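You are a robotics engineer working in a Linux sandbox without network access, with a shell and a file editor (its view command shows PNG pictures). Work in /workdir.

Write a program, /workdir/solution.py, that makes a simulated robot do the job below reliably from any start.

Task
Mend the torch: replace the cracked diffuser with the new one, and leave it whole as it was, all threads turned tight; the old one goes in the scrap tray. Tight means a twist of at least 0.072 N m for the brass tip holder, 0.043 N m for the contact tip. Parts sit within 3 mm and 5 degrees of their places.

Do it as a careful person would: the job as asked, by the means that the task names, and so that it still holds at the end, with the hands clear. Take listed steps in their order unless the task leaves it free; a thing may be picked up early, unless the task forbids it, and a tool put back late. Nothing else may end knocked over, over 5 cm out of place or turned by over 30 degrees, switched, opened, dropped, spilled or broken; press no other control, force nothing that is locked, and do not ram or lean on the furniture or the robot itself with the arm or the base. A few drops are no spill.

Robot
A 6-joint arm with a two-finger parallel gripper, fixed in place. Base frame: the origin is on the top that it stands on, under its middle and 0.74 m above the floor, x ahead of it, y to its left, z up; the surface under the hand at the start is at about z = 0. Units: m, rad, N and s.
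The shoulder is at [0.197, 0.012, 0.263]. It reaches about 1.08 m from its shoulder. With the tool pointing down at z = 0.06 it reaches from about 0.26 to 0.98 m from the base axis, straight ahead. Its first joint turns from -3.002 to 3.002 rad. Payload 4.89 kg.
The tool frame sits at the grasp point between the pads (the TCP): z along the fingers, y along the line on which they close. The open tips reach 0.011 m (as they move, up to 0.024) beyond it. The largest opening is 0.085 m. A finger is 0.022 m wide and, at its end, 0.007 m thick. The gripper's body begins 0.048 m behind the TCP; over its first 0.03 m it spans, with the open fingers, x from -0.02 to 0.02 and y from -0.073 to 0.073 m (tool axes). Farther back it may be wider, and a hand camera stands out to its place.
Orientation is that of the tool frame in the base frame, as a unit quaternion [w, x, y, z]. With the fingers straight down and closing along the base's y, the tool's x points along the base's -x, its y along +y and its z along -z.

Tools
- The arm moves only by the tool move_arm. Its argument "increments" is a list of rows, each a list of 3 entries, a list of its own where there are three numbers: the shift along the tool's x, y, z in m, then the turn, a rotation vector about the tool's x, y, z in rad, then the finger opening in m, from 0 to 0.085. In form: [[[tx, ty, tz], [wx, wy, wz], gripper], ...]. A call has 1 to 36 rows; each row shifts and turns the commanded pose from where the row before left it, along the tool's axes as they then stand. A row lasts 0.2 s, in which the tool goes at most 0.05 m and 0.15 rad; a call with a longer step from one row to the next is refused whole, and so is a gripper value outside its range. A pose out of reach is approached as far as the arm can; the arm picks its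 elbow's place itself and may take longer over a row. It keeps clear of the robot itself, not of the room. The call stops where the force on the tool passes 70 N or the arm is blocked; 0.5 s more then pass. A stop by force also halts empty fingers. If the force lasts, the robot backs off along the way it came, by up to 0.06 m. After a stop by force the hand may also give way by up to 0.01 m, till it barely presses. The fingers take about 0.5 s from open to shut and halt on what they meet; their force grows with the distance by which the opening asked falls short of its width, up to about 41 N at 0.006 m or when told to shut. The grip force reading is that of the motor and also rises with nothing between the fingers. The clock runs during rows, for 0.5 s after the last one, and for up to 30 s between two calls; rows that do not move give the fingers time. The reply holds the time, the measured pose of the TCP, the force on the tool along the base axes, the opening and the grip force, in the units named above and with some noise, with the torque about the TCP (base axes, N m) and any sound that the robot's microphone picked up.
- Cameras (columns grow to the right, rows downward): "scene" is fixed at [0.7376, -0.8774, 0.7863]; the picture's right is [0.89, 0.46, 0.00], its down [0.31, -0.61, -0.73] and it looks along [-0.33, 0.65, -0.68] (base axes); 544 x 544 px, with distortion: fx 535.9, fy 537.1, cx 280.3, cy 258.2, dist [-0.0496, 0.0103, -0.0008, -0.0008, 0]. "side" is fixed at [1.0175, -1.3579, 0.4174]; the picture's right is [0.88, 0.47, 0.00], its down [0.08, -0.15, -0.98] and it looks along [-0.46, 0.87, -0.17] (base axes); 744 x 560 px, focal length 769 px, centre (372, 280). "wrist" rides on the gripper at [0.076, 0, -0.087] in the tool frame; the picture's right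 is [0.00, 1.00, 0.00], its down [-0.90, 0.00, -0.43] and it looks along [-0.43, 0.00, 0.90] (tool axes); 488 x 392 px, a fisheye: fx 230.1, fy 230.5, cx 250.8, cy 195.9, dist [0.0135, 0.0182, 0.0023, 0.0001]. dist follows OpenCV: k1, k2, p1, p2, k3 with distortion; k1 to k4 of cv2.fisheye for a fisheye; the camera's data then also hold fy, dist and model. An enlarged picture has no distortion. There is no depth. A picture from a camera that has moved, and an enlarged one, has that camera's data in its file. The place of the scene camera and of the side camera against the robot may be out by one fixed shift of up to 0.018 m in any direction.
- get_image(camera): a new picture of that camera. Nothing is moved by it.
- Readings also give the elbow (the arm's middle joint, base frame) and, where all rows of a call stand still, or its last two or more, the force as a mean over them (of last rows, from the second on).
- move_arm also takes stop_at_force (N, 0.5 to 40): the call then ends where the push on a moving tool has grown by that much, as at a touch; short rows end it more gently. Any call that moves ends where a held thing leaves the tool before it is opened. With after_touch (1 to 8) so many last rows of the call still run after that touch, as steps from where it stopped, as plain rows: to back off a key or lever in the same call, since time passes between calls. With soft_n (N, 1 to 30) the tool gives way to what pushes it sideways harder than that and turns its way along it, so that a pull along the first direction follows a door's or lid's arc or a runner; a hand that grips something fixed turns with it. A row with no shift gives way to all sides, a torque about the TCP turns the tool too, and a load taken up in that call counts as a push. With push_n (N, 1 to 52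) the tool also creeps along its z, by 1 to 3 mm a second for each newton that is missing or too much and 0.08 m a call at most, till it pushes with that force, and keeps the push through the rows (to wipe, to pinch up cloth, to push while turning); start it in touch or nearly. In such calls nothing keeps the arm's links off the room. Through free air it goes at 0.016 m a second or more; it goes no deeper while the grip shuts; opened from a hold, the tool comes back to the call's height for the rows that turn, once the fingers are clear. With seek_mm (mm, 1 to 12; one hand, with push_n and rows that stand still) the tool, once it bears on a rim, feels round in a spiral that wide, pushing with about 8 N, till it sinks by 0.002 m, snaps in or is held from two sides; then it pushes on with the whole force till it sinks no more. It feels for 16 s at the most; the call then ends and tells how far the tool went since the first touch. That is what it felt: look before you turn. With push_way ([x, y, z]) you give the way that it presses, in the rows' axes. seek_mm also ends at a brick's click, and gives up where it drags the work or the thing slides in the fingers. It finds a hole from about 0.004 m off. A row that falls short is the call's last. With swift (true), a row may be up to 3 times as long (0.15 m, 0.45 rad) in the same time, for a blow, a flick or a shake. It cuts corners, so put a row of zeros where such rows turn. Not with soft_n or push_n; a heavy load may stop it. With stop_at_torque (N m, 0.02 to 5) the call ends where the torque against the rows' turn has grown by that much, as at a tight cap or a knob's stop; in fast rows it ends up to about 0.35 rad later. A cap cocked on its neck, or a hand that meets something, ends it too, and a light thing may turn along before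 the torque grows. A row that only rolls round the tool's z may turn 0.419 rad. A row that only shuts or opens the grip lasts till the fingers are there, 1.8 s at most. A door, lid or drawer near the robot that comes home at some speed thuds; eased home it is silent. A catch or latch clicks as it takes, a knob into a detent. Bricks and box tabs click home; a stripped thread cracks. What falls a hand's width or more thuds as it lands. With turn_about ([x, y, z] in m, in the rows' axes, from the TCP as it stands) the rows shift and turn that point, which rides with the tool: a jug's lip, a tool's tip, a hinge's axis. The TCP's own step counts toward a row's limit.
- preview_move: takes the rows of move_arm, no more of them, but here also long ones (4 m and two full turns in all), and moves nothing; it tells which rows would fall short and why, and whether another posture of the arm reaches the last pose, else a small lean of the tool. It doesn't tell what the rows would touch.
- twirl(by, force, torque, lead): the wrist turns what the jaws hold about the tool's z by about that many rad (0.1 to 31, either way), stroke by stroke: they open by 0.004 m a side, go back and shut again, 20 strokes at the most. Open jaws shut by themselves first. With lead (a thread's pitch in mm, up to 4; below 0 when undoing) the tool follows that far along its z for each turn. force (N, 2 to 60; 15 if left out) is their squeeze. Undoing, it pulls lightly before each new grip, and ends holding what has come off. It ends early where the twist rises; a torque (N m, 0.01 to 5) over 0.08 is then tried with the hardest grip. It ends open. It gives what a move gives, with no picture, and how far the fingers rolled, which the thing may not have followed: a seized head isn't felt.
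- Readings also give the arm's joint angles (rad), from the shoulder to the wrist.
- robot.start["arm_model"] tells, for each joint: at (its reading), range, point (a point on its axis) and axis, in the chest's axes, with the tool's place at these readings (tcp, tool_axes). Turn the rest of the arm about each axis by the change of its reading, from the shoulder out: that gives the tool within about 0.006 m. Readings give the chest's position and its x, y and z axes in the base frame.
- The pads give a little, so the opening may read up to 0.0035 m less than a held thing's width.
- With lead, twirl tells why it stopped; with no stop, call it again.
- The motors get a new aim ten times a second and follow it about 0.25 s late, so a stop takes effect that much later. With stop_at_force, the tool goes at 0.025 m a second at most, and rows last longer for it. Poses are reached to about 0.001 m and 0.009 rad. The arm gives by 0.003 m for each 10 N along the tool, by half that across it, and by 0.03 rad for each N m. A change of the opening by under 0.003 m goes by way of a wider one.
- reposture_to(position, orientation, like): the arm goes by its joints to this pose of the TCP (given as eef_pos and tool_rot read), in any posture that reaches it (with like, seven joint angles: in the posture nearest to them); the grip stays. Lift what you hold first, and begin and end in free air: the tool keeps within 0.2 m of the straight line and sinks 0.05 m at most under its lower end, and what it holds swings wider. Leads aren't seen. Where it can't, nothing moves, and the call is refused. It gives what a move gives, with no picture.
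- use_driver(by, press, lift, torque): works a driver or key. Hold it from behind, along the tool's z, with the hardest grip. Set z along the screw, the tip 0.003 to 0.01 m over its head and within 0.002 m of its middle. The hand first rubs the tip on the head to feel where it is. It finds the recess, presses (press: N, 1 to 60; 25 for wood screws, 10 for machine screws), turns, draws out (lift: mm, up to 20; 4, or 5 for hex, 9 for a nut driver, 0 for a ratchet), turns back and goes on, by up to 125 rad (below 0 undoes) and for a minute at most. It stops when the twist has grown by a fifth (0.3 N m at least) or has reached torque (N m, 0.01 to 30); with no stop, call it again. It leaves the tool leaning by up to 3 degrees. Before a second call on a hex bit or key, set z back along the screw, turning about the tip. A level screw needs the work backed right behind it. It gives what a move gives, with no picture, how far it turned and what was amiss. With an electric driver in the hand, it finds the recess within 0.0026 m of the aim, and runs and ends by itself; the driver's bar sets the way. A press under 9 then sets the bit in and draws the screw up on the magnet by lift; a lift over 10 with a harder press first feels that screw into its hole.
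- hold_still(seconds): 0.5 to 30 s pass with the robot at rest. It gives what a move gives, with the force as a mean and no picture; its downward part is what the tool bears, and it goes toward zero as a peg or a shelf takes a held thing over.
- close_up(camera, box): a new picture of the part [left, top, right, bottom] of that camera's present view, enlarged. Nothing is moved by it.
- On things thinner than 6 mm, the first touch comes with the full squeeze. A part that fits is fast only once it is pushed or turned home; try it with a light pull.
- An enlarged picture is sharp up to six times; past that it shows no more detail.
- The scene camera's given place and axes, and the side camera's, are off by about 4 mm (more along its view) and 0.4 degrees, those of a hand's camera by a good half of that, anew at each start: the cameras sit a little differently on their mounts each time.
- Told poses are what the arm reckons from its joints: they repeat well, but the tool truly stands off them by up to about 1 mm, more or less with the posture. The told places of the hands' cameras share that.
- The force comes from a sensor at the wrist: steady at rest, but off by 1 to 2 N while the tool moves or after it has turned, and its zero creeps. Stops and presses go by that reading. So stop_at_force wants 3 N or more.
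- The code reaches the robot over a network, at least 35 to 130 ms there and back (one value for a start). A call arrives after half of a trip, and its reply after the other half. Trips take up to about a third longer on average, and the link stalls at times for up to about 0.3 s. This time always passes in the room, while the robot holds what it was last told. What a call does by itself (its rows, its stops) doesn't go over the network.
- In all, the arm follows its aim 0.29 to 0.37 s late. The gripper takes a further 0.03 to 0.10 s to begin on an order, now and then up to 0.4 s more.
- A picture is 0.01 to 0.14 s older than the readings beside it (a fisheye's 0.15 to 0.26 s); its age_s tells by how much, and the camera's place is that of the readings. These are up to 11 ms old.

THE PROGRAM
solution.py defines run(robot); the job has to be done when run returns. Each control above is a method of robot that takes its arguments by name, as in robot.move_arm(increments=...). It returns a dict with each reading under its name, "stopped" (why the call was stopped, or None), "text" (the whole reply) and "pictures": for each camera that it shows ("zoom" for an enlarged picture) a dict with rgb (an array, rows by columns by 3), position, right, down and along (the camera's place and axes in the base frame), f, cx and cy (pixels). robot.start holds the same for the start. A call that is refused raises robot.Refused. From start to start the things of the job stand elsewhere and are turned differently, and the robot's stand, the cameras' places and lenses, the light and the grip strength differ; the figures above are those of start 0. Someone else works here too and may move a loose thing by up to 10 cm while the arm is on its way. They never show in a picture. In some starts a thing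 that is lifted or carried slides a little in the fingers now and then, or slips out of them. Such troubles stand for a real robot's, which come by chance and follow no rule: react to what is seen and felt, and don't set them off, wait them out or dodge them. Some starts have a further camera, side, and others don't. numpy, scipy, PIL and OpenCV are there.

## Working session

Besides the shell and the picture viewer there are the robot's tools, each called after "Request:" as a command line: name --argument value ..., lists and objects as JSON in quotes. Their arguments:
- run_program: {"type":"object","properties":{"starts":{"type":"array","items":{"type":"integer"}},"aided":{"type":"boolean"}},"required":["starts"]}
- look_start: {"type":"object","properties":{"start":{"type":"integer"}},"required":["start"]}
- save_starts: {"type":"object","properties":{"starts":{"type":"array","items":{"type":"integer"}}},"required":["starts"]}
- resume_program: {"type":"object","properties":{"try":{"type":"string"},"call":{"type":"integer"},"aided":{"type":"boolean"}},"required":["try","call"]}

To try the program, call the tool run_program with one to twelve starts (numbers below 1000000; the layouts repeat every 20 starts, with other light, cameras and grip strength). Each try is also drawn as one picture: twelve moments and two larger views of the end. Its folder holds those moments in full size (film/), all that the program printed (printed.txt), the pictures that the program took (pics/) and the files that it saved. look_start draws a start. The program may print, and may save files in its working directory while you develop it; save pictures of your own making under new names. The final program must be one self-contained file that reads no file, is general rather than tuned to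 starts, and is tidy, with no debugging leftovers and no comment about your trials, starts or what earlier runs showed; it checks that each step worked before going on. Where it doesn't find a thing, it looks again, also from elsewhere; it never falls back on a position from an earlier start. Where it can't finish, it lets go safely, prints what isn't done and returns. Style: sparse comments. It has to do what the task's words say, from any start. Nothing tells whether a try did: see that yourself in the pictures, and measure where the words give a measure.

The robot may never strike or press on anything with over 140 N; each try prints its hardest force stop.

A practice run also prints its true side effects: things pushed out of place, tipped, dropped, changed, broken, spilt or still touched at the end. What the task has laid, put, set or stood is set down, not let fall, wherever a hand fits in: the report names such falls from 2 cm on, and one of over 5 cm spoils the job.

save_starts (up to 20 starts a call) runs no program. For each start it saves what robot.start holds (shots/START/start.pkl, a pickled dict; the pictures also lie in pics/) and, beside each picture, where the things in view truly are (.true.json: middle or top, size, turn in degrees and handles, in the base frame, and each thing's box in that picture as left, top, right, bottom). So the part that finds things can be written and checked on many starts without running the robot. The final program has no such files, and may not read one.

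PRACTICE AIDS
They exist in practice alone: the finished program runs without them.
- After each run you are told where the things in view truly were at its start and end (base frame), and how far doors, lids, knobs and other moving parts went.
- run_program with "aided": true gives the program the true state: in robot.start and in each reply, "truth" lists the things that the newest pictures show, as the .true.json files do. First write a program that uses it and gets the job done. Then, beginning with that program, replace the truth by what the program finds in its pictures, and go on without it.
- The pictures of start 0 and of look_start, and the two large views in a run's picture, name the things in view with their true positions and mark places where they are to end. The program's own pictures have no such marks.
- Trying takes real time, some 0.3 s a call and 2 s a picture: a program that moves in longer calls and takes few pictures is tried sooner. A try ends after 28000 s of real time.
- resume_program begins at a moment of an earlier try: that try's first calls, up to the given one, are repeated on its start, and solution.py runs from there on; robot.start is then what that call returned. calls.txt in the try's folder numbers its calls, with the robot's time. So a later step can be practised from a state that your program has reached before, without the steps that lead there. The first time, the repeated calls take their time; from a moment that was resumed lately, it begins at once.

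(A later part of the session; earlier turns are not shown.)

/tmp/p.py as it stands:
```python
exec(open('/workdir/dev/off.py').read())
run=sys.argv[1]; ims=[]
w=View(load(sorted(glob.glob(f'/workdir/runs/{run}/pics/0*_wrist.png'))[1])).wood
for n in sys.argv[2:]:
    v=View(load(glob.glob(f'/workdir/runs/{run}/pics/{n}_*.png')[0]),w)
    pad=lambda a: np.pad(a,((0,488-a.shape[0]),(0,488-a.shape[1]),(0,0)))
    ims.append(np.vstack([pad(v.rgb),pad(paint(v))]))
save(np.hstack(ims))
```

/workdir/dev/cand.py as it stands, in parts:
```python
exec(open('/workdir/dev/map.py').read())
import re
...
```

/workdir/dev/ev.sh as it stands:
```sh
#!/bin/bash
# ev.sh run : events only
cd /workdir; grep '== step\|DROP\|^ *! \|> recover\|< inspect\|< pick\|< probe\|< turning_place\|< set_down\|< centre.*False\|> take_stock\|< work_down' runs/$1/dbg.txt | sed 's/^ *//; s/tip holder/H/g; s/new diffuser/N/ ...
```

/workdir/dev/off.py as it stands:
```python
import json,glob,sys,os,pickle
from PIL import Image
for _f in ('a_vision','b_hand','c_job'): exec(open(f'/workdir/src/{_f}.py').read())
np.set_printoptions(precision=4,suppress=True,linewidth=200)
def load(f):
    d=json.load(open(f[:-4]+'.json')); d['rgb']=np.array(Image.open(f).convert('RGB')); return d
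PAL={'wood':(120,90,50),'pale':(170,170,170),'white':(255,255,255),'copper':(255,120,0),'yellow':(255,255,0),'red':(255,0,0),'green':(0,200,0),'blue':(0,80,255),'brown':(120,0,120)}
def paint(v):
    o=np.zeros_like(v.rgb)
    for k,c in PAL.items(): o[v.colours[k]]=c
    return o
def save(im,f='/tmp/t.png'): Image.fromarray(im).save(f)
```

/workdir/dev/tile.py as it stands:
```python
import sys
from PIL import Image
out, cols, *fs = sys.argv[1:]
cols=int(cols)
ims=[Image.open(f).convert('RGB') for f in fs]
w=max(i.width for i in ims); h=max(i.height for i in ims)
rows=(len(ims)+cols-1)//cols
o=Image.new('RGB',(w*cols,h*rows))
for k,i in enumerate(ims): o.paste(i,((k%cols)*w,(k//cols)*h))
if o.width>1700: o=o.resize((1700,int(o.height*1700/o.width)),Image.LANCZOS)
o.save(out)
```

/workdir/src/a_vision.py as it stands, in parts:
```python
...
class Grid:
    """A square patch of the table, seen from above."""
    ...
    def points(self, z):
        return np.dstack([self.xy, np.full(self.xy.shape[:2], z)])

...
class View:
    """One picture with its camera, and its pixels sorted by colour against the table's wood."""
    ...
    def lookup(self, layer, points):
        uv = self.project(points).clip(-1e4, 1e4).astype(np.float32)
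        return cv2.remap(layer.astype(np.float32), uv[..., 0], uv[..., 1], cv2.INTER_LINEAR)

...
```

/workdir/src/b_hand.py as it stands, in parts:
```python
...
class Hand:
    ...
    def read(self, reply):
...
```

Request:
run_program --starts '[26,27,28,29,30,31,32,33]'

```text
start 26: the program ran to its end; ended at 1222 s after 809 calls; force stops 0; side effects: none; picture: runs/032_start26/film.png
truly, at the start (base frame, m): diffuser middle [0.384, -0.315, 0.01], turned 115.0 degrees; spatter guard middle [0.449, -0.357, 0.146], turned -45.0 degrees; contact tip middle [0.449, -0.357, 0.164], turned -45.0 degrees; copper nozzle middle [0.449, -0.357, 0.135], turned -45.0 degrees; scrap top [0.629, -0.46, 0.004], turned -45.0 degrees; leaflet middle [0.615, -0.073, 0.133], turned -56.0 degrees
truly, at the end (base frame, m): diffuser middle [0.449, -0.357, 0.115], turned 89.0 degrees; spatter guard middle [0.449, -0.357, 0.146], turned 39.0 degrees; contact tip middle [0.449, -0.357, 0.164], turned 158.0 degrees; copper nozzle middle [0.449, -0.358, 0.136], turned 89.0 degrees; cracked diffuser middle [0.632, -0.459, 0.014], turned -39.0 degrees; scrap top [0.629, -0.46, 0.004], turned -45.0 degrees; scrap tray middle [0.629, -0.46, 0.014], turned -45.0 degrees
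DROP noz aside 29
DROP ins aside 277
DROP tip aside 379
DROP spa over 613
DROP noz aside 721
The torch is mended.

start 27: the program ran to its end; ended at 1325 s after 986 calls; force stops 0; side effects: none; picture: runs/032_start27/film.png
truly, at the start (base frame, m): diffuser middle [0.414, -0.392, 0.01], turned -99.0 degrees; contact tip middle [0.414, -0.251, 0.164], turned -45.0 degrees; copper nozzle middle [0.414, -0.251, 0.135], turned -45.0 degrees; scrap top [0.547, -0.289, 0.004], turned -41.0 degrees; leaflet middle [0.614, 0.001, 0.133], turned -34.0 degrees; scrap tray middle [0.547, -0.289, 0.014], turned -41.0 degrees
truly, at the end (base frame, m): diffuser middle [0.414, -0.251, 0.115], turned -102.0 degrees; spatter guard middle [0.414, -0.251, 0.146], turned -70.0 degrees; contact tip middle [0.414, -0.251, 0.164], turned 17.0 degrees; copper nozzle middle [0.414, -0.251, 0.135], turned -107.0 degrees; cracked diffuser middle [0.55, -0.29, 0.014], turned -25.0 degrees; scrap top [0.547, -0.289, 0.004], turned -41.0 degrees; scrap tray middle [0.547, -0.289, 0.014], turned -41.0 degrees; leaflet middle [0.614, 0.001, 0.133], turned -34.0 degrees
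DROP tip over 116
DROP tip aside 319
DROP spa over 619
DROP noz aside 883
The torch is mended.

start 28: the program ran to its end; ended at 881 s after 629 calls; force stops 0; side effects: none; picture: runs/032_start28/film.png
truly, at the start (base frame, m): diffuser middle [0.614, 0.285, 0.01], turned 87.0 degrees; copper nozzle middle [0.57, 0.165, 0.135], turned 0.0 degrees; scrap top [0.806, 0.105, 0.004], turned -118.0 degrees
truly, at the end (base frame, m): diffuser middle [0.614, 0.285, 0.01], turned 87.0 degrees; insulator ring middle [0.57, 0.165, 0.129], turned 0.0 degrees; spatter guard middle [0.459, 0.25, 0.013], turned 5.0 degrees; brass tip holder middle [0.523, 0.011, 0.008], turned -111.0 degrees; contact tip middle [0.53, 0.03, 0.006], turned -112.0 degrees; copper nozzle middle [0.552, 0.027, 0.046], turned 102.0 degrees; cracked diffuser middle [0.57, 0.165, 0.115], turned 0.0 degrees; scrap top [0.806, 0.105, 0.004], turned -118.0 degrees; scrap tray middle [0.806, 0.105, 0.014], turned -118.0 degrees; leaflet middle [0.46, 0.505, 0.133], turned 16.0 degrees
DROP noz aside 44
DROP tip aside 285
Stopped: the tip holder could not be taken off. Not done: take off the tip holder; take off the insulator ring; take off the cracked diffuser; fit the new diffuser; fit the insulator ring; fit the tip holder; tighten the contact tip; fit the spatter guard; fit the nozzle; see the cracked diffuser in the tray.

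start 29: the program ran to its end; ended at 775 s after 556 calls; force stops 1, the hardest at 70 N; side effects: none; picture: runs/032_start29/film.png
truly, at the start (base frame, m): diffuser middle [0.6, -0.359, 0.01], turned 86.0 degrees; copper nozzle middle [0.484, -0.322, 0.135], turned -45.0 degrees; scrap top [0.546, -0.532, 0.004], turned 56.0 degrees
truly, at the end (base frame, m): diffuser middle [0.484, -0.322, 0.115], turned 83.0 degrees; contact tip middle [0.484, -0.322, 0.164], turned -163.0 degrees; copper nozzle middle [0.484, -0.322, 0.135], turned -144.0 degrees; cracked diffuser middle [0.547, -0.532, 0.014], turned -86.0 degrees; scrap top [0.546, -0.532, 0.004], turned 56.0 degrees; scrap tray middle [0.546, -0.532, 0.014], turned 56.0 degrees
DROP ins aside 207
DROP tip aside 307
The torch is mended.

start 30: the program ran to its end; ended at 1477 s after 979 calls; force stops 0; side effects: none; picture: runs/032_start30/film.png
truly, at the start (base frame, m): diffuser middle [0.45, -0.502, 0.01], turned -13.0 degrees; spatter guard middle [0.414, -0.392, 0.146], turned -45.0 degrees; contact tip middle [0.414, -0.392, 0.164], turned -45.0 degrees; copper nozzle middle [0.414, -0.392, 0.135], turned -45.0 degrees; scrap top [0.548, -0.414, 0.004], turned -37.0 degrees
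truly, at the end (base frame, m): diffuser middle [0.414, -0.393, 0.115], turned 8.0 degrees; spatter guard middle [0.414, -0.393, 0.146], turned -55.0 degrees; contact tip middle [0.414, -0.392, 0.164], turned 70.0 degrees; copper nozzle middle [0.414, -0.393, 0.135], turned 37.0 degrees; cracked diffuser middle [0.55, -0.413, 0.014], turned 8.0 degrees; scrap top [0.548, -0.414, 0.004], turned -36.0 degrees; scrap tray middle [0.548, -0.414, 0.014], turned -36.0 degrees; leaflet middle [0.724, -0.273, 0.133], turned -37.0 degrees
DROP noz over 27
DROP tip aside 193
DROP new aside 337
DROP ins aside 411
DROP tip aside 626
DROP noz over 878
The torch is mended.

start 31: the program ran to its end; ended at 2682 s after 2073 calls; force stops 0; side effects: none; picture: runs/032_start31/film.png
truly, at the start (base frame, m): diffuser middle [0.485, -0.546, 0.01], turned 135.0 degrees; spatter guard middle [0.414, -0.392, 0.146], turned -45.0 degrees; contact tip middle [0.414, -0.392, 0.164], turned -45.0 degrees; copper nozzle middle [0.414, -0.392, 0.135], turned -45.0 degrees; scrap top [0.466, -0.325, 0.004], turned 146.0 degrees; leaflet middle [0.543, -0.099, 0.133], turned -48.0 degrees; scrap tray middle [0.466, -0.325, 0.014], turned 146.0 degrees
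truly, at the end (base frame, m): diffuser middle [0.32, -0.262, 0.019], turned 108.0 degrees; insulator ring middle [0.387, -0.239, 0.004], turned -11.0 degrees; spatter guard middle [0.396, -0.531, 0.013], turned -108.0 degrees; brass tip holder middle [0.552, -0.411, 0.011], turned -82.0 degrees; contact tip middle [0.552, -0.411, 0.031], turned -82.0 degrees; copper nozzle middle [0.275, -0.411, 0.046], turned -151.0 degrees; cracked diffuser middle [0.467, -0.32, 0.014], turned -131.0 degrees; scrap top [0.466, -0.325, 0.004], turned 146.0 degrees; scrap tray middle [0.466, -0.325, 0.014], turned 146.0 degrees; leaflet middle [0.543, -0.099, 0.133], turned -48.0 degrees
DROP spa aside 44
DROP tip aside 244
DROP new aside 388
Stopped: the new diffuser could not be fitted. Not done: fit the new diffuser; fit the insulator ring; fit the tip holder; tighten the contact tip; fit the spatter guard; fit the nozzle; see the cracked diffuser in the tray.

start 32: the program ran to its end; ended at 1266 s after 918 calls; force stops 0; side effects: th guard on the floor; picture: runs/032_start32/film.png
truly, at the start (base frame, m): diffuser middle [0.38, -0.658, 0.01], turned -124.0 degrees; contact tip middle [0.378, -0.428, 0.164], turned -45.0 degrees; copper nozzle middle [0.378, -0.428, 0.135], turned -45.0 degrees; scrap top [0.485, -0.604, 0.004], turned 37.0 degrees; leaflet middle [0.663, -0.257, 0.133], turned -34.0 degrees
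truly, at the end (base frame, m): diffuser middle [0.378, -0.427, 0.115], turned -122.0 degrees; insulator ring middle [0.379, -0.427, 0.129], turned 55.0 degrees; spatter guard middle [1.263, -0.59, -0.729], turned -90.0 degrees; brass tip holder middle [0.378, -0.428, 0.144], turned -117.0 degrees; contact tip middle [0.378, -0.428, 0.164], turned -117.0 degrees; copper nozzle middle [0.24, -0.445, 0.046], turned -91.0 degrees; cracked diffuser middle [0.486, -0.601, 0.014], turned -33.0 degrees; scrap top [0.485, -0.604, 0.004], turned 37.0 degrees; scrap tray middle [0.485, -0.604, 0.014], turned 37.0 degrees; leaflet middle [0.664, -0.256, 0.133], turned -34.0 degrees
DROP spa over 41
DROP ins aside 194
DROP ins over 337
DROP tip aside 425
DROP spa over 632
Stopped: the spatter guard could not be fitted. Not done: fit the spatter guard; fit the nozzle; see the cracked diffuser in the tray.

start 33: the program ran to its end; ended at 1262 s after 956 calls; force stops 0; side effects: none; picture: runs/032_start33/film.png
truly, at the start (base frame, m): diffuser middle [0.342, -0.344, 0.01], turned -155.0 degrees; contact tip middle [0.449, -0.286, 0.164], turned -45.0 degrees; copper nozzle middle [0.449, -0.286, 0.135], turned -45.0 degrees; scrap top [0.577, -0.324, 0.004], turned -31.0 degrees; leaflet middle [0.657, -0.051, 0.133], turned -54.0 degrees
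truly, at the end (base frame, m): diffuser middle [0.449, -0.287, 0.115], turned -31.0 degrees; contact tip middle [0.449, -0.286, 0.164], turned -42.0 degrees; copper nozzle middle [0.449, -0.286, 0.135], turned -136.0 degrees; cracked diffuser middle [0.584, -0.335, 0.014], turned -35.0 degrees; scrap top [0.581, -0.332, 0.004], turned -29.0 degrees; scrap tray middle [0.581, -0.332, 0.014], turned -29.0 degrees; leaflet middle [0.657, -0.051, 0.133], turned -54.0 degrees
DROP tip over 116
DROP ins aside 258
DROP spa over 596
DROP noz over 769
The torch is mended.
```

```bash
cd /workdir && dev/ev.sh 032_start28 130 | sed -n '4,70p'
```

```text
< probe(Z) = 0.0001
== step 2 after call 20
> recover(Z the Z slipped out)
< probe(Z) = 0.0057
DROP Z aside call 44
> recover(Z x)
< probe(Z) = None
> take_stock([,])
< inspect(Z S(0.6836 0.1912 4.79 0.84)) = S(0.6849 0.1929 4.79 0.21)
< turning_place(Z) = [[0.6365, 0.0336],0.4235]
< pick(Z [0.6826, 0.2204, 0.03] 1.6530 -0.5236 0.0400) = True
< set_down(Z [0.6365, 0.0336] 0.0300 0.4235 -0.5236) = True
< inspect(Z S(0.6365 0.0336 3.57 0.00)) = S(0.6122 0.0229 3.57 0.29)
< turning_place(Z) = [[0.6365, 0.0336],0.4235]
< pick(Z [0.6323, 0.0319, 0.03] 0.4245 -0.5236 0.0500) = True
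! set_down Slipped('the Z slipped out')
! lay_down Slipped('the Z slipped out')
! turn_over Slipped('the Z slipped out')
! fetch Slipped('the Z slipped out')
> recover(Z the Z slipped out)
< probe(Z) = None
< inspect(Z S(0.6122 0.0229 3.57 0.29)) = S(0.6394 0.0344 3.56 0.30)
< turning_place(Z) = [[0.6365, 0.0336],0.4235]
< pick(Z [0.6595, 0.0434, 0.03] 0.4201 -0.5236 0.0500) = True
! set_down Slipped('the Z slipped out')
! lay_down Slipped('the Z slipped out')
! turn_over Slipped('the Z slipped out')
! fetch Slipped('the Z slipped out')
> recover(Z the Z slipped out)
< probe(Z) = None
< inspect(Z S(0.6394 0.0344 3.56 0.30)) = S(0.6470 0.0393 0.42 0.28)
< turning_place(Z) = [[0.6365, 0.0336],0.4235]
< pick(Z [0.6269, 0.0304, 0.03] -2.7230 -0.5236 0.0500) = True
< set_down(Z [0.6365, 0.0336] 0.0300 0.4235 1.0472) = True
< inspect(Z S(0.6219 0.0270 None 0.00)) = S(0.6204 0.0265 None 0.80)
< pick(Z [0.6204, 0.0265, 0.071] -0.1943) = True
< set_down(Z [0.5525, 0.0276] 0.0710) = True
== step 3 after call 198
< set_down(G [0.4595, 0.2496] 0.0300) = True
== step 4 after call 212
DROP H aside call 285
> recover(H x)
< probe(H) = None
> take_stock([,])
< inspect(H S(0.5485 0.0104 None 1.78)) = None
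< inspect(H S(0.5334 0.0200 6.56 7.30)) = None
< inspect(H S(0.5386 0.0245 3.7 5.23)) = None
! fetch Trouble('the H was not found')
> recover(H the H was not found)
< probe(H) = None
> take_stock([,])
< inspect(H S(0.5376 0.0172 3.82 6.21)) = None
< inspect(H S(0.5345 0.0200 6.57 6.50)) = None
< inspect(H S(0.5383 0.0232 3.71 4.83)) = None
! fetch Trouble('the H was not found')
> recover(H the H was not found)
< probe(H) = None
> take_stock([,])
< inspect(H S(0.5377 0.0174 3.81 5.99)) = None
< inspect(H S(0.5337 0.0198 0.27 7.06)) = None
< inspect(H S(0.5373 0.0239 3.7 4.87)) = None
! fetch Trouble('the H was not found')
> recover(H the H was not found)
< probe(H) = None
> take_stock([,])
< inspect(H S(0.5372 0.0175 3.82 5.88)) = None
< inspect(H S(0.5285 0.0187 3.45 7.20)) = None
```

```bash
cd /workdir && grep -n -B12 -A8 'passed 70\|70 N\|was stopped' runs/032_start29/dbg.txt | cut -c1-190 | head -50
```

```text
355-    . #229 t322 realign/travel p[0.396, -0.2164, 0.3803] q6 1.56 w0.0584 F[0.2, 0.3, 2.4] Tz-0.040 
356-    . #230 t325 travel/hover p[0.3961, -0.2162, 0.0532] q6 1.56 w0.0584 F[0.3, 0.4, 2.3] Tz-0.030 
357-    . #231 picture
358-    < find_part(insulator ring  arr) = [S(0.3960 -0.2201 way=None mis=0.20)]
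359-   < inspect(insulator ring S(0.3959 -0.2161 way=None mis=0.71)) = S(0.3960 -0.2201 way=None mis=0.20)
360-  < locate(insulator ring) = S(0.3960 -0.2201 way=None mis=0.20)
361-  > pick(insulator ring [0.396, -0.2201, 0.0255] -2.2213)
362-   . #232 t326 set_fingers/pick p[0.3961, -0.2162, 0.0532] q6 1.56 w0.0424 F[0.4, 0.4, 1.9] Tz-0.030 
363-   . #233 t327 travel/hover p[0.3959, -0.2162, 0.0707] q6 1.56 w0.0424 F[-0.2, 0.5, 1.7] Tz-0.050 
364-   . #234 t328 travel/hover p[0.3958, -0.2201, 0.071] q6 1.30 w0.0424 F[-0.2, 0.5, 1.9] Tz-0.040 
365-   . #235 t331 touch/pick p[0.3961, -0.2206, 0.0283] q6 1.30 w0.0424 F[-0.2, -0.5, 0.4] Tz0.000 ['stopped in row 2: the force on the tool changed by as much a']
366-   . #236 t332 pick/fetch p[0.3961, -0.2203, 0.0305] q6 1.30 w0.0424 F[-0.3, -0.6, 0.0] Tz0.010 
367:   . #237 t333 set_fingers/grasp p[0.3955, -0.2209, 0.0327] q6 1.30 w0.0000 F[0.0, -0.5, -0.3] Tz0.000 ['stops so far: 1, the hardest at 70 N', 'stopped in row 1: the force on the tool p
368:  ! pick Trouble('the arm was stopped on its way')
369: ! fetch Trouble('the arm was stopped on its way')
370: > recover(insulator ring the arm was stopped on its way)
371:the arm was stopped on its way; trying again
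372-  > let_go()
373:   . #238 t335 set_fingers/let_go p[0.3957, -0.2207, 0.0326] q6 1.30 w0.0400 F[0.3, -0.3, -0.7] Tz0.010 ['stops so far: 1, the hardest at 70 N']
374:   . #239 t336 let_go/recover p[0.3954, -0.2204, 0.2402] q6 1.30 w0.0400 F[-0.1, 0.0, -0.1] Tz0.000 ['stops so far: 1, the hardest at 70 N']
375-  > probe(insulator ring)
376:   . #240 t338 travel/over_torch p[0.4841, -0.3209, 0.2399] q6 1.32 w0.0400 F[0.1, -0.4, -0.4] Tz0.000 ['stops so far: 1, the hardest at 70 N']
377-   . #241 t339 realign/travel p[0.4842, -0.3219, 0.2398] q6 1.32 w0.0400 F[-0.2, -0.2, -0.1] Tz0.000 
378:   . #242 t340 travel/over_torch p[0.4835, -0.3213, 0.1808] q6 1.32 w0.0400 F[0.0, -0.3, 0.3] Tz0.000 ['stops so far: 1, the hardest at 70 N']
379:   . #243 t341 set_fingers/probe p[0.4835, -0.3213, 0.1807] q6 1.32 w0.0148 F[0.1, -0.3, 0.6] Tz0.000 ['stops so far: 1, the hardest at 70 N']
380:   . #244 t343 touch/probe p[0.484, -0.3217, 0.1532] q6 1.32 w0.0148 F[-0.2, -0.1, -0.4] Tz0.010 ['stops so far: 1, the hardest at 70 N']
381:   . #245 t344 probe/recover p[0.4839, -0.3213, 0.1593] q6 1.32 w0.0148 F[0.2, 0.2, -0.9] Tz0.000 ['stops so far: 1, the hardest at 70 N']
382-  < probe(insulator ring) = None
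383- > fetch(insulator ring)
384-  > locate(insulator ring)
385-   > inspect(insulator ring S(0.3960 -0.2201 way=None mis=0.20))
386:    . #246 t345 set_fingers/inspect p[0.4839, -0.3213, 0.1593] q6 1.32 w0.0580 F[-0.1, 0.0, -0.9] Tz0.000 ['stops so far: 1, the hardest at 70 N']
387:    . #247 t346 travel/hover p[0.4839, -0.3214, 0.2236] q6 1.32 w0.0580 F[-0.1, 0.2, -0.9] Tz-0.010 ['stops so far: 1, the hardest at 70 N']
388:    . #248 t348 travel/hover p[0.3957, -0.2199, 0.2231] q6 1.30 w0.0580 F[-0.2, -0.2, -0.7] Tz0.000 ['stops so far: 1, the hardest at 70 N']
389-    . #249 t349 realign/travel p[0.396, -0.2202, 0.2231] q6 1.30 w0.0580 F[0.1, -0.1, -0.9] Tz-0.010 
390:    . #250 t351 travel/hover p[0.3959, -0.2201, 0.053] q6 1.30 w0.0580 F[0.3, 0.0, -0.5] Tz-0.010 ['stops so far: 1, the hardest at 70 N']
391-    . #251 picture
392-    < find_part(insulator ring  arr) = [S(0.4085 -0.2497 way=None mis=0.23)]
393:    . #252 t352 set_fingers/inspect p[0.396, -0.2201, 0.0531] q6 1.30 w0.0580 F[0.2, 0.0, -0.3] Tz0.000 ['stops so far: 1, the hardest at 70 N']
394:    . #253 t354 travel/hover p[0.396, -0.2201, 0.2228] q6 1.30 w0.0580 F[-0.4, -0.2, -0.9] Tz-0.010 ['stops so far: 1, the hardest at 70 N']
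395:    . #254 t356 travel/hover p[0.4084, -0.2497, 0.2229] q6 0.39 w0.0580 F[-0.5, -0.4, -1.9] Tz0.020 ['stops so far: 1, the hardest at 70 N']
396:    . #255 t358 travel/hover p[0.4086, -0.2496, 0.0529] q6 0.39 w0.0580 F[-0.2, -0.6, -1.9] Tz0.010 ['stops so far: 1, the hardest at 70 N']
397-    . #256 picture
398-    < find_part(insulator ring  arr) = [S(0.4082 -0.2491 way=None mis=0.21)]
399-   < inspect(insulator ring S(0.3960 -0.2201 way=None mis=0.20)) = S(0.4082 -0.2491 way=None mis=0.21)
400-  < locate(insulator ring) = S(0.4082 -0.2491 way=None mis=0.21)
401-  > pick(insulator ring [0.4082, -0.2491, 0.0255] -1.3304)
402:   . #257 t359 set_fingers/pick p[0.4085, -0.2496, 0.0528] q6 0.39 w0.0420 F[-0.6, -0.5, -1.9] Tz0.020 ['stops so far: 1, the hardest at 70 N']
403:   . #258 t360 travel/hover p[0.4086, -0.2493, 0.0707] q6 0.39 w0.0420 F[-0.9, -0.7, -2.0] Tz0.020 ['stops so far: 1, the hardest at 70 N']
404:   . #259 t361 travel/hover p[0.4086, -0.2493, 0.0706] q6 0.39 w0.0420 F[-0.8, -0.3, -2.2] Tz0.010 ['stops so far: 1, the hardest at 70 N']
```

```bash
cd /workdir && dev/ev.sh 032_start31 130 | sed -n '/DROP N/,$p' | head -50; ls runs/032_start31/pics/*zoom.png | xargs -n1 basename | tr '\n' ' ' | cut -c1-600
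```

```text
DROP N aside call 388
> recover(N x)
< probe(N) = None
> take_stock([,])
< inspect(N S(0.2841 -0.7693 2.02 2.41)) = None
< inspect(N S(0.3907 -0.3599 None 2.59)) = None
< inspect(N S(0.4832 -0.1735 1.89 3.11)) = None
< inspect(N S(0.3768 -0.3706 2.11 2.21)) = None
< inspect(N S(0.5155 -0.5308 None 2.68)) = None
< inspect(N S(0.3878 -0.4095 2.65 3.12)) = None
< inspect(N S(0.4297 -0.4249 4.05 1.76)) = None
< inspect(N S(0.3977 -0.4199 5.29 2.27)) = None
< inspect(N S(0.1084 -0.4767 5.2 2.32)) = None
< inspect(N S(0.1231 -0.4429 None 1.05)) = None
< inspect(N S(0.1119 -0.4889 None 2.07)) = None
< inspect(N S(0.2829 -0.8149 5.83 2.21)) = None
< inspect(N S(0.0640 -0.5211 1.67 2.46)) = None
< inspect(N S(0.2354 -0.5674 None 2.37)) = None
< inspect(N S(0.1117 -0.4887 None 2.83)) = None
< inspect(N S(0.2541 -0.6448 None 2.94)) = None
! fetch Trouble('the N was not found')
> recover(N the N was not found)
< probe(N) = None
> take_stock([,])
< inspect(N S(0.4807 -0.1690 5.18 1.75)) = None
< inspect(N S(0.2231 -0.5479 None 2.07)) = None
< inspect(N S(0.3887 -0.4094 2.58 2.08)) = None
< inspect(N S(0.4456 -0.5684 None 2.71)) = None
< inspect(N S(0.4056 -0.4613 None 3.01)) = None
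< inspect(N S(0.4301 -0.4252 3.98 1.89)) = None
< inspect(N S(0.3976 -0.4199 5.33 2.82)) = None
< inspect(N S(0.7907 -0.2760 None 3.02)) = None
< inspect(N S(0.1103 -0.4717 5.11 3.08)) = None
< inspect(N S(0.1333 -0.4440 None 1.38)) = None
< inspect(N S(0.1183 -0.4940 5.6 1.45)) = None
< inspect(N S(0.0993 -0.4602 2.4 1.59)) = None
< inspect(N S(0.0406 -0.4936 -0.15 1.69)) = None
< inspect(N S(0.2362 -0.5675 None 2.25)) = None
< inspect(N S(0.2538 -0.6452 None 2.82)) = None
< inspect(N S(0.5258 -0.2196 2.07 2.84)) = None
< inspect(N S(0.2051 -0.5954 None 2.94)) = None
! fetch Trouble('the N was not found')
> recover(N the N was not found)
< probe(N) = None
> take_stock([,])
< inspect(N S(0.4788 -0.1653 5.13 1.83)) = None
< inspect(N S(0.2347 -0.5584 None 2.45)) = None
< inspect(N S(0.5134 -0.5285 None 2.36)) = None
< inspect(N S(0.3796 -0.3684 5.24 2.39)) = None
< inspect(N S(0.3879 -0.4101 -0.58 2.57)) = None
013_zoom.png 016_zoom.png 085_zoom.png 1001_zoom.png 1005_zoom.png 1008_zoom.png 1012_zoom.png 1017_zoom.png 1022_zoom.png 1027_zoom.png 1031_zoom.png 1035_zoom.png 1047_zoom.png 104_zoom.png 1050_zoom.png 1054_zoom.png 1058_zoom.png 1062_zoom.png 1066_zoom.png 1071_zoom.png 1077_zoom.png 1082_zoom.png 1095_zoom.png 1099_zoom.png 1103_zoom.png 1108_zoom.png 1114_zoom.png 1118_zoom.png 1123_zoom.png 1127_zoom.png 1141_zoom.png 1145_zoom.png 1150_zoom.png 1155_zoom.png 1161_zoom.png 1166_zoom.png 1170_zoom.png 1176_zoom.png 1182_zoom.png 1185_zoom.png 1206_zoom.png 1210_zoom.png 1216_zoom.png 12
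```

```bash
cd /workdir && ls runs/032_start31/pics/*wrist.png | xargs -n1 basename | sort -n | tr '\n' ' ' | cut -c1-300; n=$(ls runs/032_start31/pics/*wrist.png | xargs -n1 basename | sort -n | cut -d_ -f1 | awk '$1>480' | head -2 | tr '\n' ' '); echo $n; python3 /tmp/p.py 032_start31 $n
```

```text
000_wrist.png 006_wrist.png 009_wrist.png 074_wrist.png 077_wrist.png 298_wrist.png 302_wrist.png 402_wrist.png 451_wrist.png 454_wrist.png 499_wrist.png 502_wrist.png 544_wrist.png 547_wrist.png 604_wrist.png 607_wrist.png 653_wrist.png 656_wrist.png 703_wrist.png 706_wrist.png 731_wrist.png 734_wr
499 502
```

View /tmp/t.png

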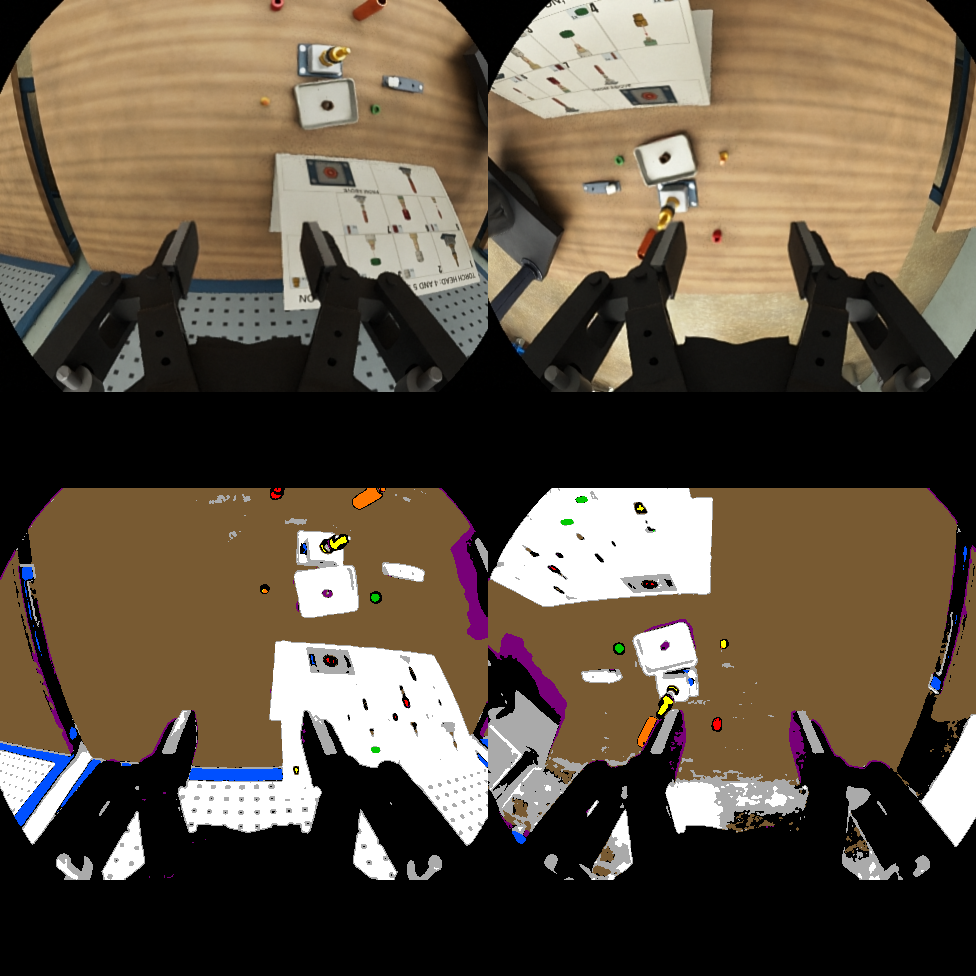

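```bash
cd /workdir && cat > /tmp/h.py <<'E'
exec(open('/workdir/dev/map.py').read())
ims=[]
for run,n,c in (('032_start31','451',(0.32,-0.262)),('032_start31','454',(0.32,-0.262)),('032_start31','454',(0.414,-0.392)),('030_start25','178',(0.43,-0.36)),('030_start25','181',(0.43,-0.36)),('032_start26','006',(0.42,-0.34)),('032_start29','009',(0.55,-0.34))):
    p=load(glob.glob(f'/workdir/runs/{run}/pics/{n}_*.png')[0]); v=View(p)
    log=np.log(cv2.GaussianBlur(v.rgb.astype(np.float32),(0,0),0.7)+6)
    a,b=log[...,0]-log[...,1]-v.wood[0],log[...,2]-log[...,1]-v.wood[1]
    g=Grid(c,0.09,0.001); P=g.points(0.01)
    rgb=np.dstack([v.lookup(v.rgb[...,k],P) for k in range(3)]).astype(np.uint8)
    d=v.lookup(b-a,P)
    heat=cv2.applyColorMap(np.clip(np.floor(d/0.1)*0.1*255/1.2,0,255).astype(np.uint8),cv2.COLORMAP_JET)[...,::-1]
    ims.append(np.vstack([rgb,heat]))
bar=cv2.applyColorMap(np.clip(np.floor(np.linspace(0,1.2,362)/0.1)*0.1*255/1.2,0,255).astype(np.uint8)[:,None].repeat(20,1),cv2.COLORMAP_JET)[...,::-1]
save(np.hstack(ims+[bar]))
E
python3 /tmp/h.py
```

```text
(no output)
```

View /tmp/t.png

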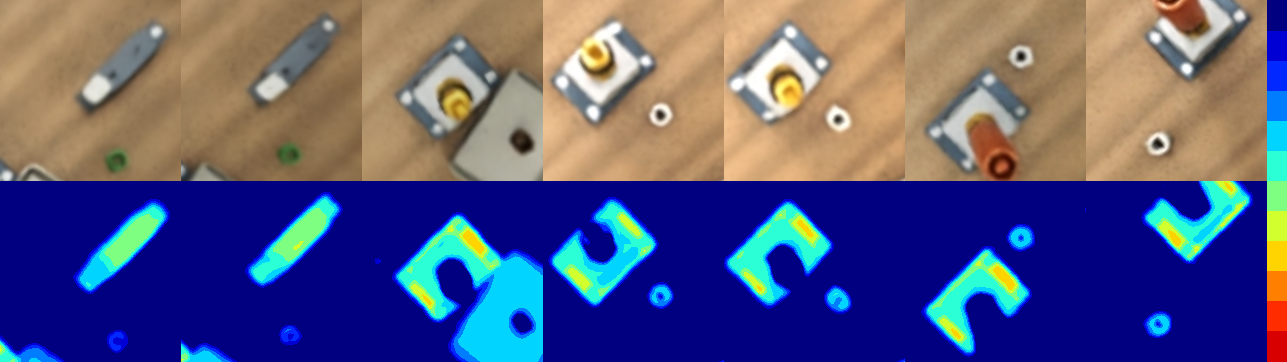

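```bash
cd /workdir && grep -n -A32 'pick(nozzle \[0.6323' runs/032_start28/dbg.txt | sed 's/^[0-9]*[-:] *//' | cut -c1-170 | head -24; echo; grep -n -A24 '> pick(nozzle \[0.6595' runs/032_start28/dbg.txt | sed 's/^[0-9]*[-:] *//' | cut -c1-170 | tail -17;  echo; grep -n -A26 '> pick(nozzle \[0.6269' runs/032_start28/dbg.txt | sed 's/^[0-9]*[-:] *//' | cut -c1-170 | tail -19; sed -n 30,48p runs/032_start28/dbg.txt | cut -c1-170
```

```text
> pick(nozzle [0.6323, 0.0319, 0.03] 0.4245 -0.5236 0.0500)
. #98 t139 set_fingers/pick p[0.6144, 0.0239, 0.1368] q6 -0.63 w0.0504 F[1.1, 0.3, 0.3] Tz0.000 
. #99 t140 travel/hover p[0.6143, 0.0236, 0.2231] q6 -0.63 w0.0504 F[0.4, 0.0, -0.6] Tz-0.020 
. #100 t141 travel/hover p[0.6322, 0.0325, 0.223] q6 -0.61 w0.0504 F[0.1, 0.4, -1.0] Tz0.000 
. #101 t143 travel/hover p[0.6325, 0.032, 0.2228] q6 -0.68 w0.0504 F[0.0, -1.0, -1.2] Tz0.060 
. #102 t144 travel/hover p[0.632, 0.0321, 0.1368] q6 -0.68 w0.0504 F[0.0, -0.1, -0.9] Tz0.010 
. #103 t149 touch/pick p[0.6322, 0.0321, 0.0304] q6 -0.68 w0.0504 F[0.1, -0.3, -0.3] Tz0.020 
. #104 t151 set_fingers/grasp p[0.6322, 0.0321, 0.0305] q6 -0.68 w0.0272 F[-0.8, -0.7, 0.8] Tz0.030 
> is_fast(12)
. #105 t152 is_fast/pick p[0.6321, 0.032, 0.0355] q6 -0.68 w0.0272 F[1.0, 0.4, -1.3] Tz-0.010 
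< is_fast(12) = False
< pick(nozzle [0.6323, 0.0319, 0.03] 0.4245 -0.5236 0.0500) = True
> lay_down(nozzle [0.6365, 0.0336] 0.4235 1.0472 S(0.6219 0.0270 way=None mis=0.00))
> set_down(nozzle [0.6365, 0.0336] 0.0300 0.4235 1.0472)
. #106 t154 travel/hover p[0.6323, 0.0322, 0.27] q6 -0.68 w0.0000 F[0.5, 0.8, -0.4] Tz-0.030 ['stopped in row 6: the held thing left the tool; the commande']
! set_down Slipped('the nozzle slipped out')
! lay_down Slipped('the nozzle slipped out')
! turn_over Slipped('the nozzle slipped out')
! fetch Slipped('the nozzle slipped out')
> recover(nozzle the nozzle slipped out)
the nozzle slipped out; trying again
> let_go()
. #107 t155 set_fingers/let_go p[0.6324, 0.0321, 0.27] q6 -0.68 w0.0400 F[0.4, 0.7, -0.3] Tz-0.050 
. #108 t156 let_go/recover p[0.6324, 0.0321, 0.27] q6 -0.68 w0.0400 F[0.3, 0.8, -0.5] Tz-0.050 

> is_fast(12)
. #134 t193 is_fast/pick p[0.6596, 0.043, 0.0354] q6 -0.64 w0.0272 F[-0.1, 0.2, -2.9] Tz-0.010 
< is_fast(12) = False
< pick(nozzle [0.6595, 0.0434, 0.03] 0.4201 -0.5236 0.0500) = True
> lay_down(nozzle [0.6365, 0.0336] 0.4235 1.0472 S(0.6219 0.0270 way=None mis=0.00))
> set_down(nozzle [0.6365, 0.0336] 0.0300 0.4235 1.0472)
. #135 t194 travel/hover p[0.6593, 0.0432, 0.2701] q6 -0.64 w0.0272 F[0.1, -0.4, -2.1] Tz0.020 
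. #136 t196 travel/hover p[0.6589, 0.0436, 0.2703] q6 -0.57 w0.0272 F[0.7, 0.9, -0.7] Tz0.000 
. #137 t197 travel/hover p[0.6364, 0.0337, 0.271] q6 -0.60 w0.0269 F[1.0, 0.3, 1.0] Tz0.000 
. #138 t198 travel/hover p[0.6367, 0.0334, 0.2705] q6 -0.56 w0.0000 F[0.6, 0.4, 0.2] Tz0.000 ['heard: thud', 'stopped in row 4: the held thing left the tool; the commande
! set_down Slipped('the nozzle slipped out')
! lay_down Slipped('the nozzle slipped out')
! turn_over Slipped('the nozzle slipped out')
! fetch Slipped('the nozzle slipped out')
> recover(nozzle the nozzle slipped out)
the nozzle slipped out; trying again
> let_go()

. #164 t236 set_fingers/grasp p[0.6269, 0.0305, 0.0304] q6 2.70 w0.0272 F[0.1, 0.9, 0.9] Tz0.060 
> is_fast(12)
. #165 t237 is_fast/pick p[0.6267, 0.0308, 0.0359] q6 2.70 w0.0272 F[-0.3, -0.1, -2.1] Tz-0.020 
< is_fast(12) = False
< pick(nozzle [0.6269, 0.0304, 0.03] -2.7230 -0.5236 0.0500) = True
> lay_down(nozzle [0.6365, 0.0336] 0.4235 1.0472 S(0.6219 0.0270 way=None mis=0.00))
> set_down(nozzle [0.6365, 0.0336] 0.0300 0.4235 1.0472)
. #166 t238 travel/hover p[0.6265, 0.0306, 0.2705] q6 2.70 w0.0272 F[0.1, 0.2, -1.8] Tz0.000 
. #167 t240 travel/hover p[0.6264, 0.0304, 0.27] q6 2.54 w0.0272 F[-0.5, 0.6, -1.0] Tz0.000 
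. #168 t242 spin/travel p[0.6264, 0.0306, 0.2701] q6 -0.60 w0.0272 F[-0.4, -2.2, -0.3] Tz0.110 
. #169 t243 travel/hover p[0.6363, 0.0339, 0.27] q6 -0.60 w0.0272 F[-1.1, -1.7, 0.3] Tz0.100 
. #170 t246 travel/hover p[0.6365, 0.0338, 0.2705] q6 -0.23 w0.0272 F[1.6, -0.8, 1.5] Tz-0.060 
. #171 t248 travel/hover p[0.6362, 0.0338, 0.0699] q6 -0.23 w0.0272 F[1.3, -0.8, 2.2] Tz-0.050 
. #172 t250 touch/set_down p[0.6361, 0.0336, 0.0259] q6 -0.23 w0.0272 F[-0.5, -0.3, -1.5] Tz-0.040 ['stopped in row 2: the force on the tool changed by as much a']
. #173 t252 set_fingers/set_down p[0.6361, 0.0336, 0.026] q6 -0.23 w0.0395 F[0.4, -0.3, -0.4] Tz-0.060 
. #174 t253 set_down/lay_down p[0.636, 0.0335, 0.0698] q6 -0.23 w0.0395 F[-0.4, 0.9, -0.7] Tz0.120 
< set_down(nozzle [0.6365, 0.0336] 0.0300 0.4235 1.0472) = True
< turn_over(nozzle S(0.6470 0.0393 way=0.42 mis=0.28) 0) = True
> locate(nozzle)
== step 1 after call 15
> measure_torch()
 > probe(nozzle)
  . #16 t20 travel/over_torch p[0.5732, 0.1653, 0.301] q6 1.57 w0.0504 F[-0.3, 0.7, -1.8] Tz-0.080 
  . #17 t22 travel/over_torch p[0.571, 0.1656, 0.3012] q6 1.57 w0.0504 F[-0.3, 1.1, -1.3] Tz-0.070 
  . #18 t23 set_fingers/probe p[0.571, 0.1656, 0.3011] q6 1.57 w0.0143 F[-0.2, 1.2, -1.4] Tz-0.070 
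  . #19 t27 touch/probe p[0.5713, 0.166, 0.2051] q6 1.57 w0.0143 F[-0.1, -0.4, 0.9] Tz0.010 ['stopped in row 3: the force on the tool changed by as much a']
  . #20 t28 probe/measure_torch p[0.5701, 0.1654, 0.2116] q6 1.57 w0.0143 F[0.7, -0.5, 0.3] Tz-0.010 
 < probe(nozzle) = 0.0001
== step 2 after call 20
> take_off(nozzle)
 > take_hold(nozzle 0.0000 None)
  . #21 t30 set_fingers/take_hold p[0.5701, 0.1654, 0.2116] q6 1.57 w0.0504 F[0.1, -0.6, 0.3] Tz-0.020 
  . #22 t30 travel/over_torch p[0.5701, 0.1654, 0.2116] q6 1.57 w0.0504 F[0.1, -0.6, 0.2] Tz-0.010 
  . #23 t31 realign/travel p[0.5701, 0.1654, 0.2116] q6 1.57 w0.0504 F[0.4, -0.4, 0.3] Tz-0.020 
  . #24 t33 travel/over_torch p[0.5701, 0.1653, 0.1603] q6 1.57 w0.0504 F[0.1, -0.4, 1.1] Tz0.010 
  . #25 t34 set_fingers/grasp p[0.5702, 0.1653, 0.1607] q6 1.57 w0.0277 F[0.1, -0.6, 1.2] Tz0.020 
 . #26 t37 take_off/run p[0.5701, 0.1652, 0.2602] q6 1.57 w0.0000 F[0.4, -0.5, 0.8] Tz0.000 ['heard: pop', 'stopped in row 13: the held thing left the tool; the command']
 > recover(nozzle the nozzle slipped out)
```

```bash
cd /workdir && ls runs/032_start29/pics/*zoom.png | xargs -n1 basename | sort -n | tr '\n' ' ' | cut -c1-200; grep -n 'picture' runs/032_start29/dbg.txt | awk '{print $3}' | tr '\n' ' ' | cut -c1-200
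```

```text
013_zoom.png 017_zoom.png 187_zoom.png 221_zoom.png 269_zoom.png 290_zoom.png 296_zoom.png 329_zoom.png 374_zoom.png 400_zoom.png 535_zoom.png 567_zoom.png 607_zoom.png 
#5 #8 #11 #14 #145 #156 #187 #223 #226 #231 #251 #256 #287 #322 #325 #330 #354 #483 #514 #549 #553 
```

```bash
cd /workdir && python3 dev/tile.py /tmp/t.png 3 runs/032_start29/pics/269_zoom.png runs/032_start29/pics/290_zoom.png runs/032_start29/pics/296_zoom.png; python3 -c "
from PIL import Image
im=Image.open('/tmp/t.png'); im.resize((im.width*2//3,im.height*2//3)).save('/tmp/t.png')"
```

```text
(no output)
```

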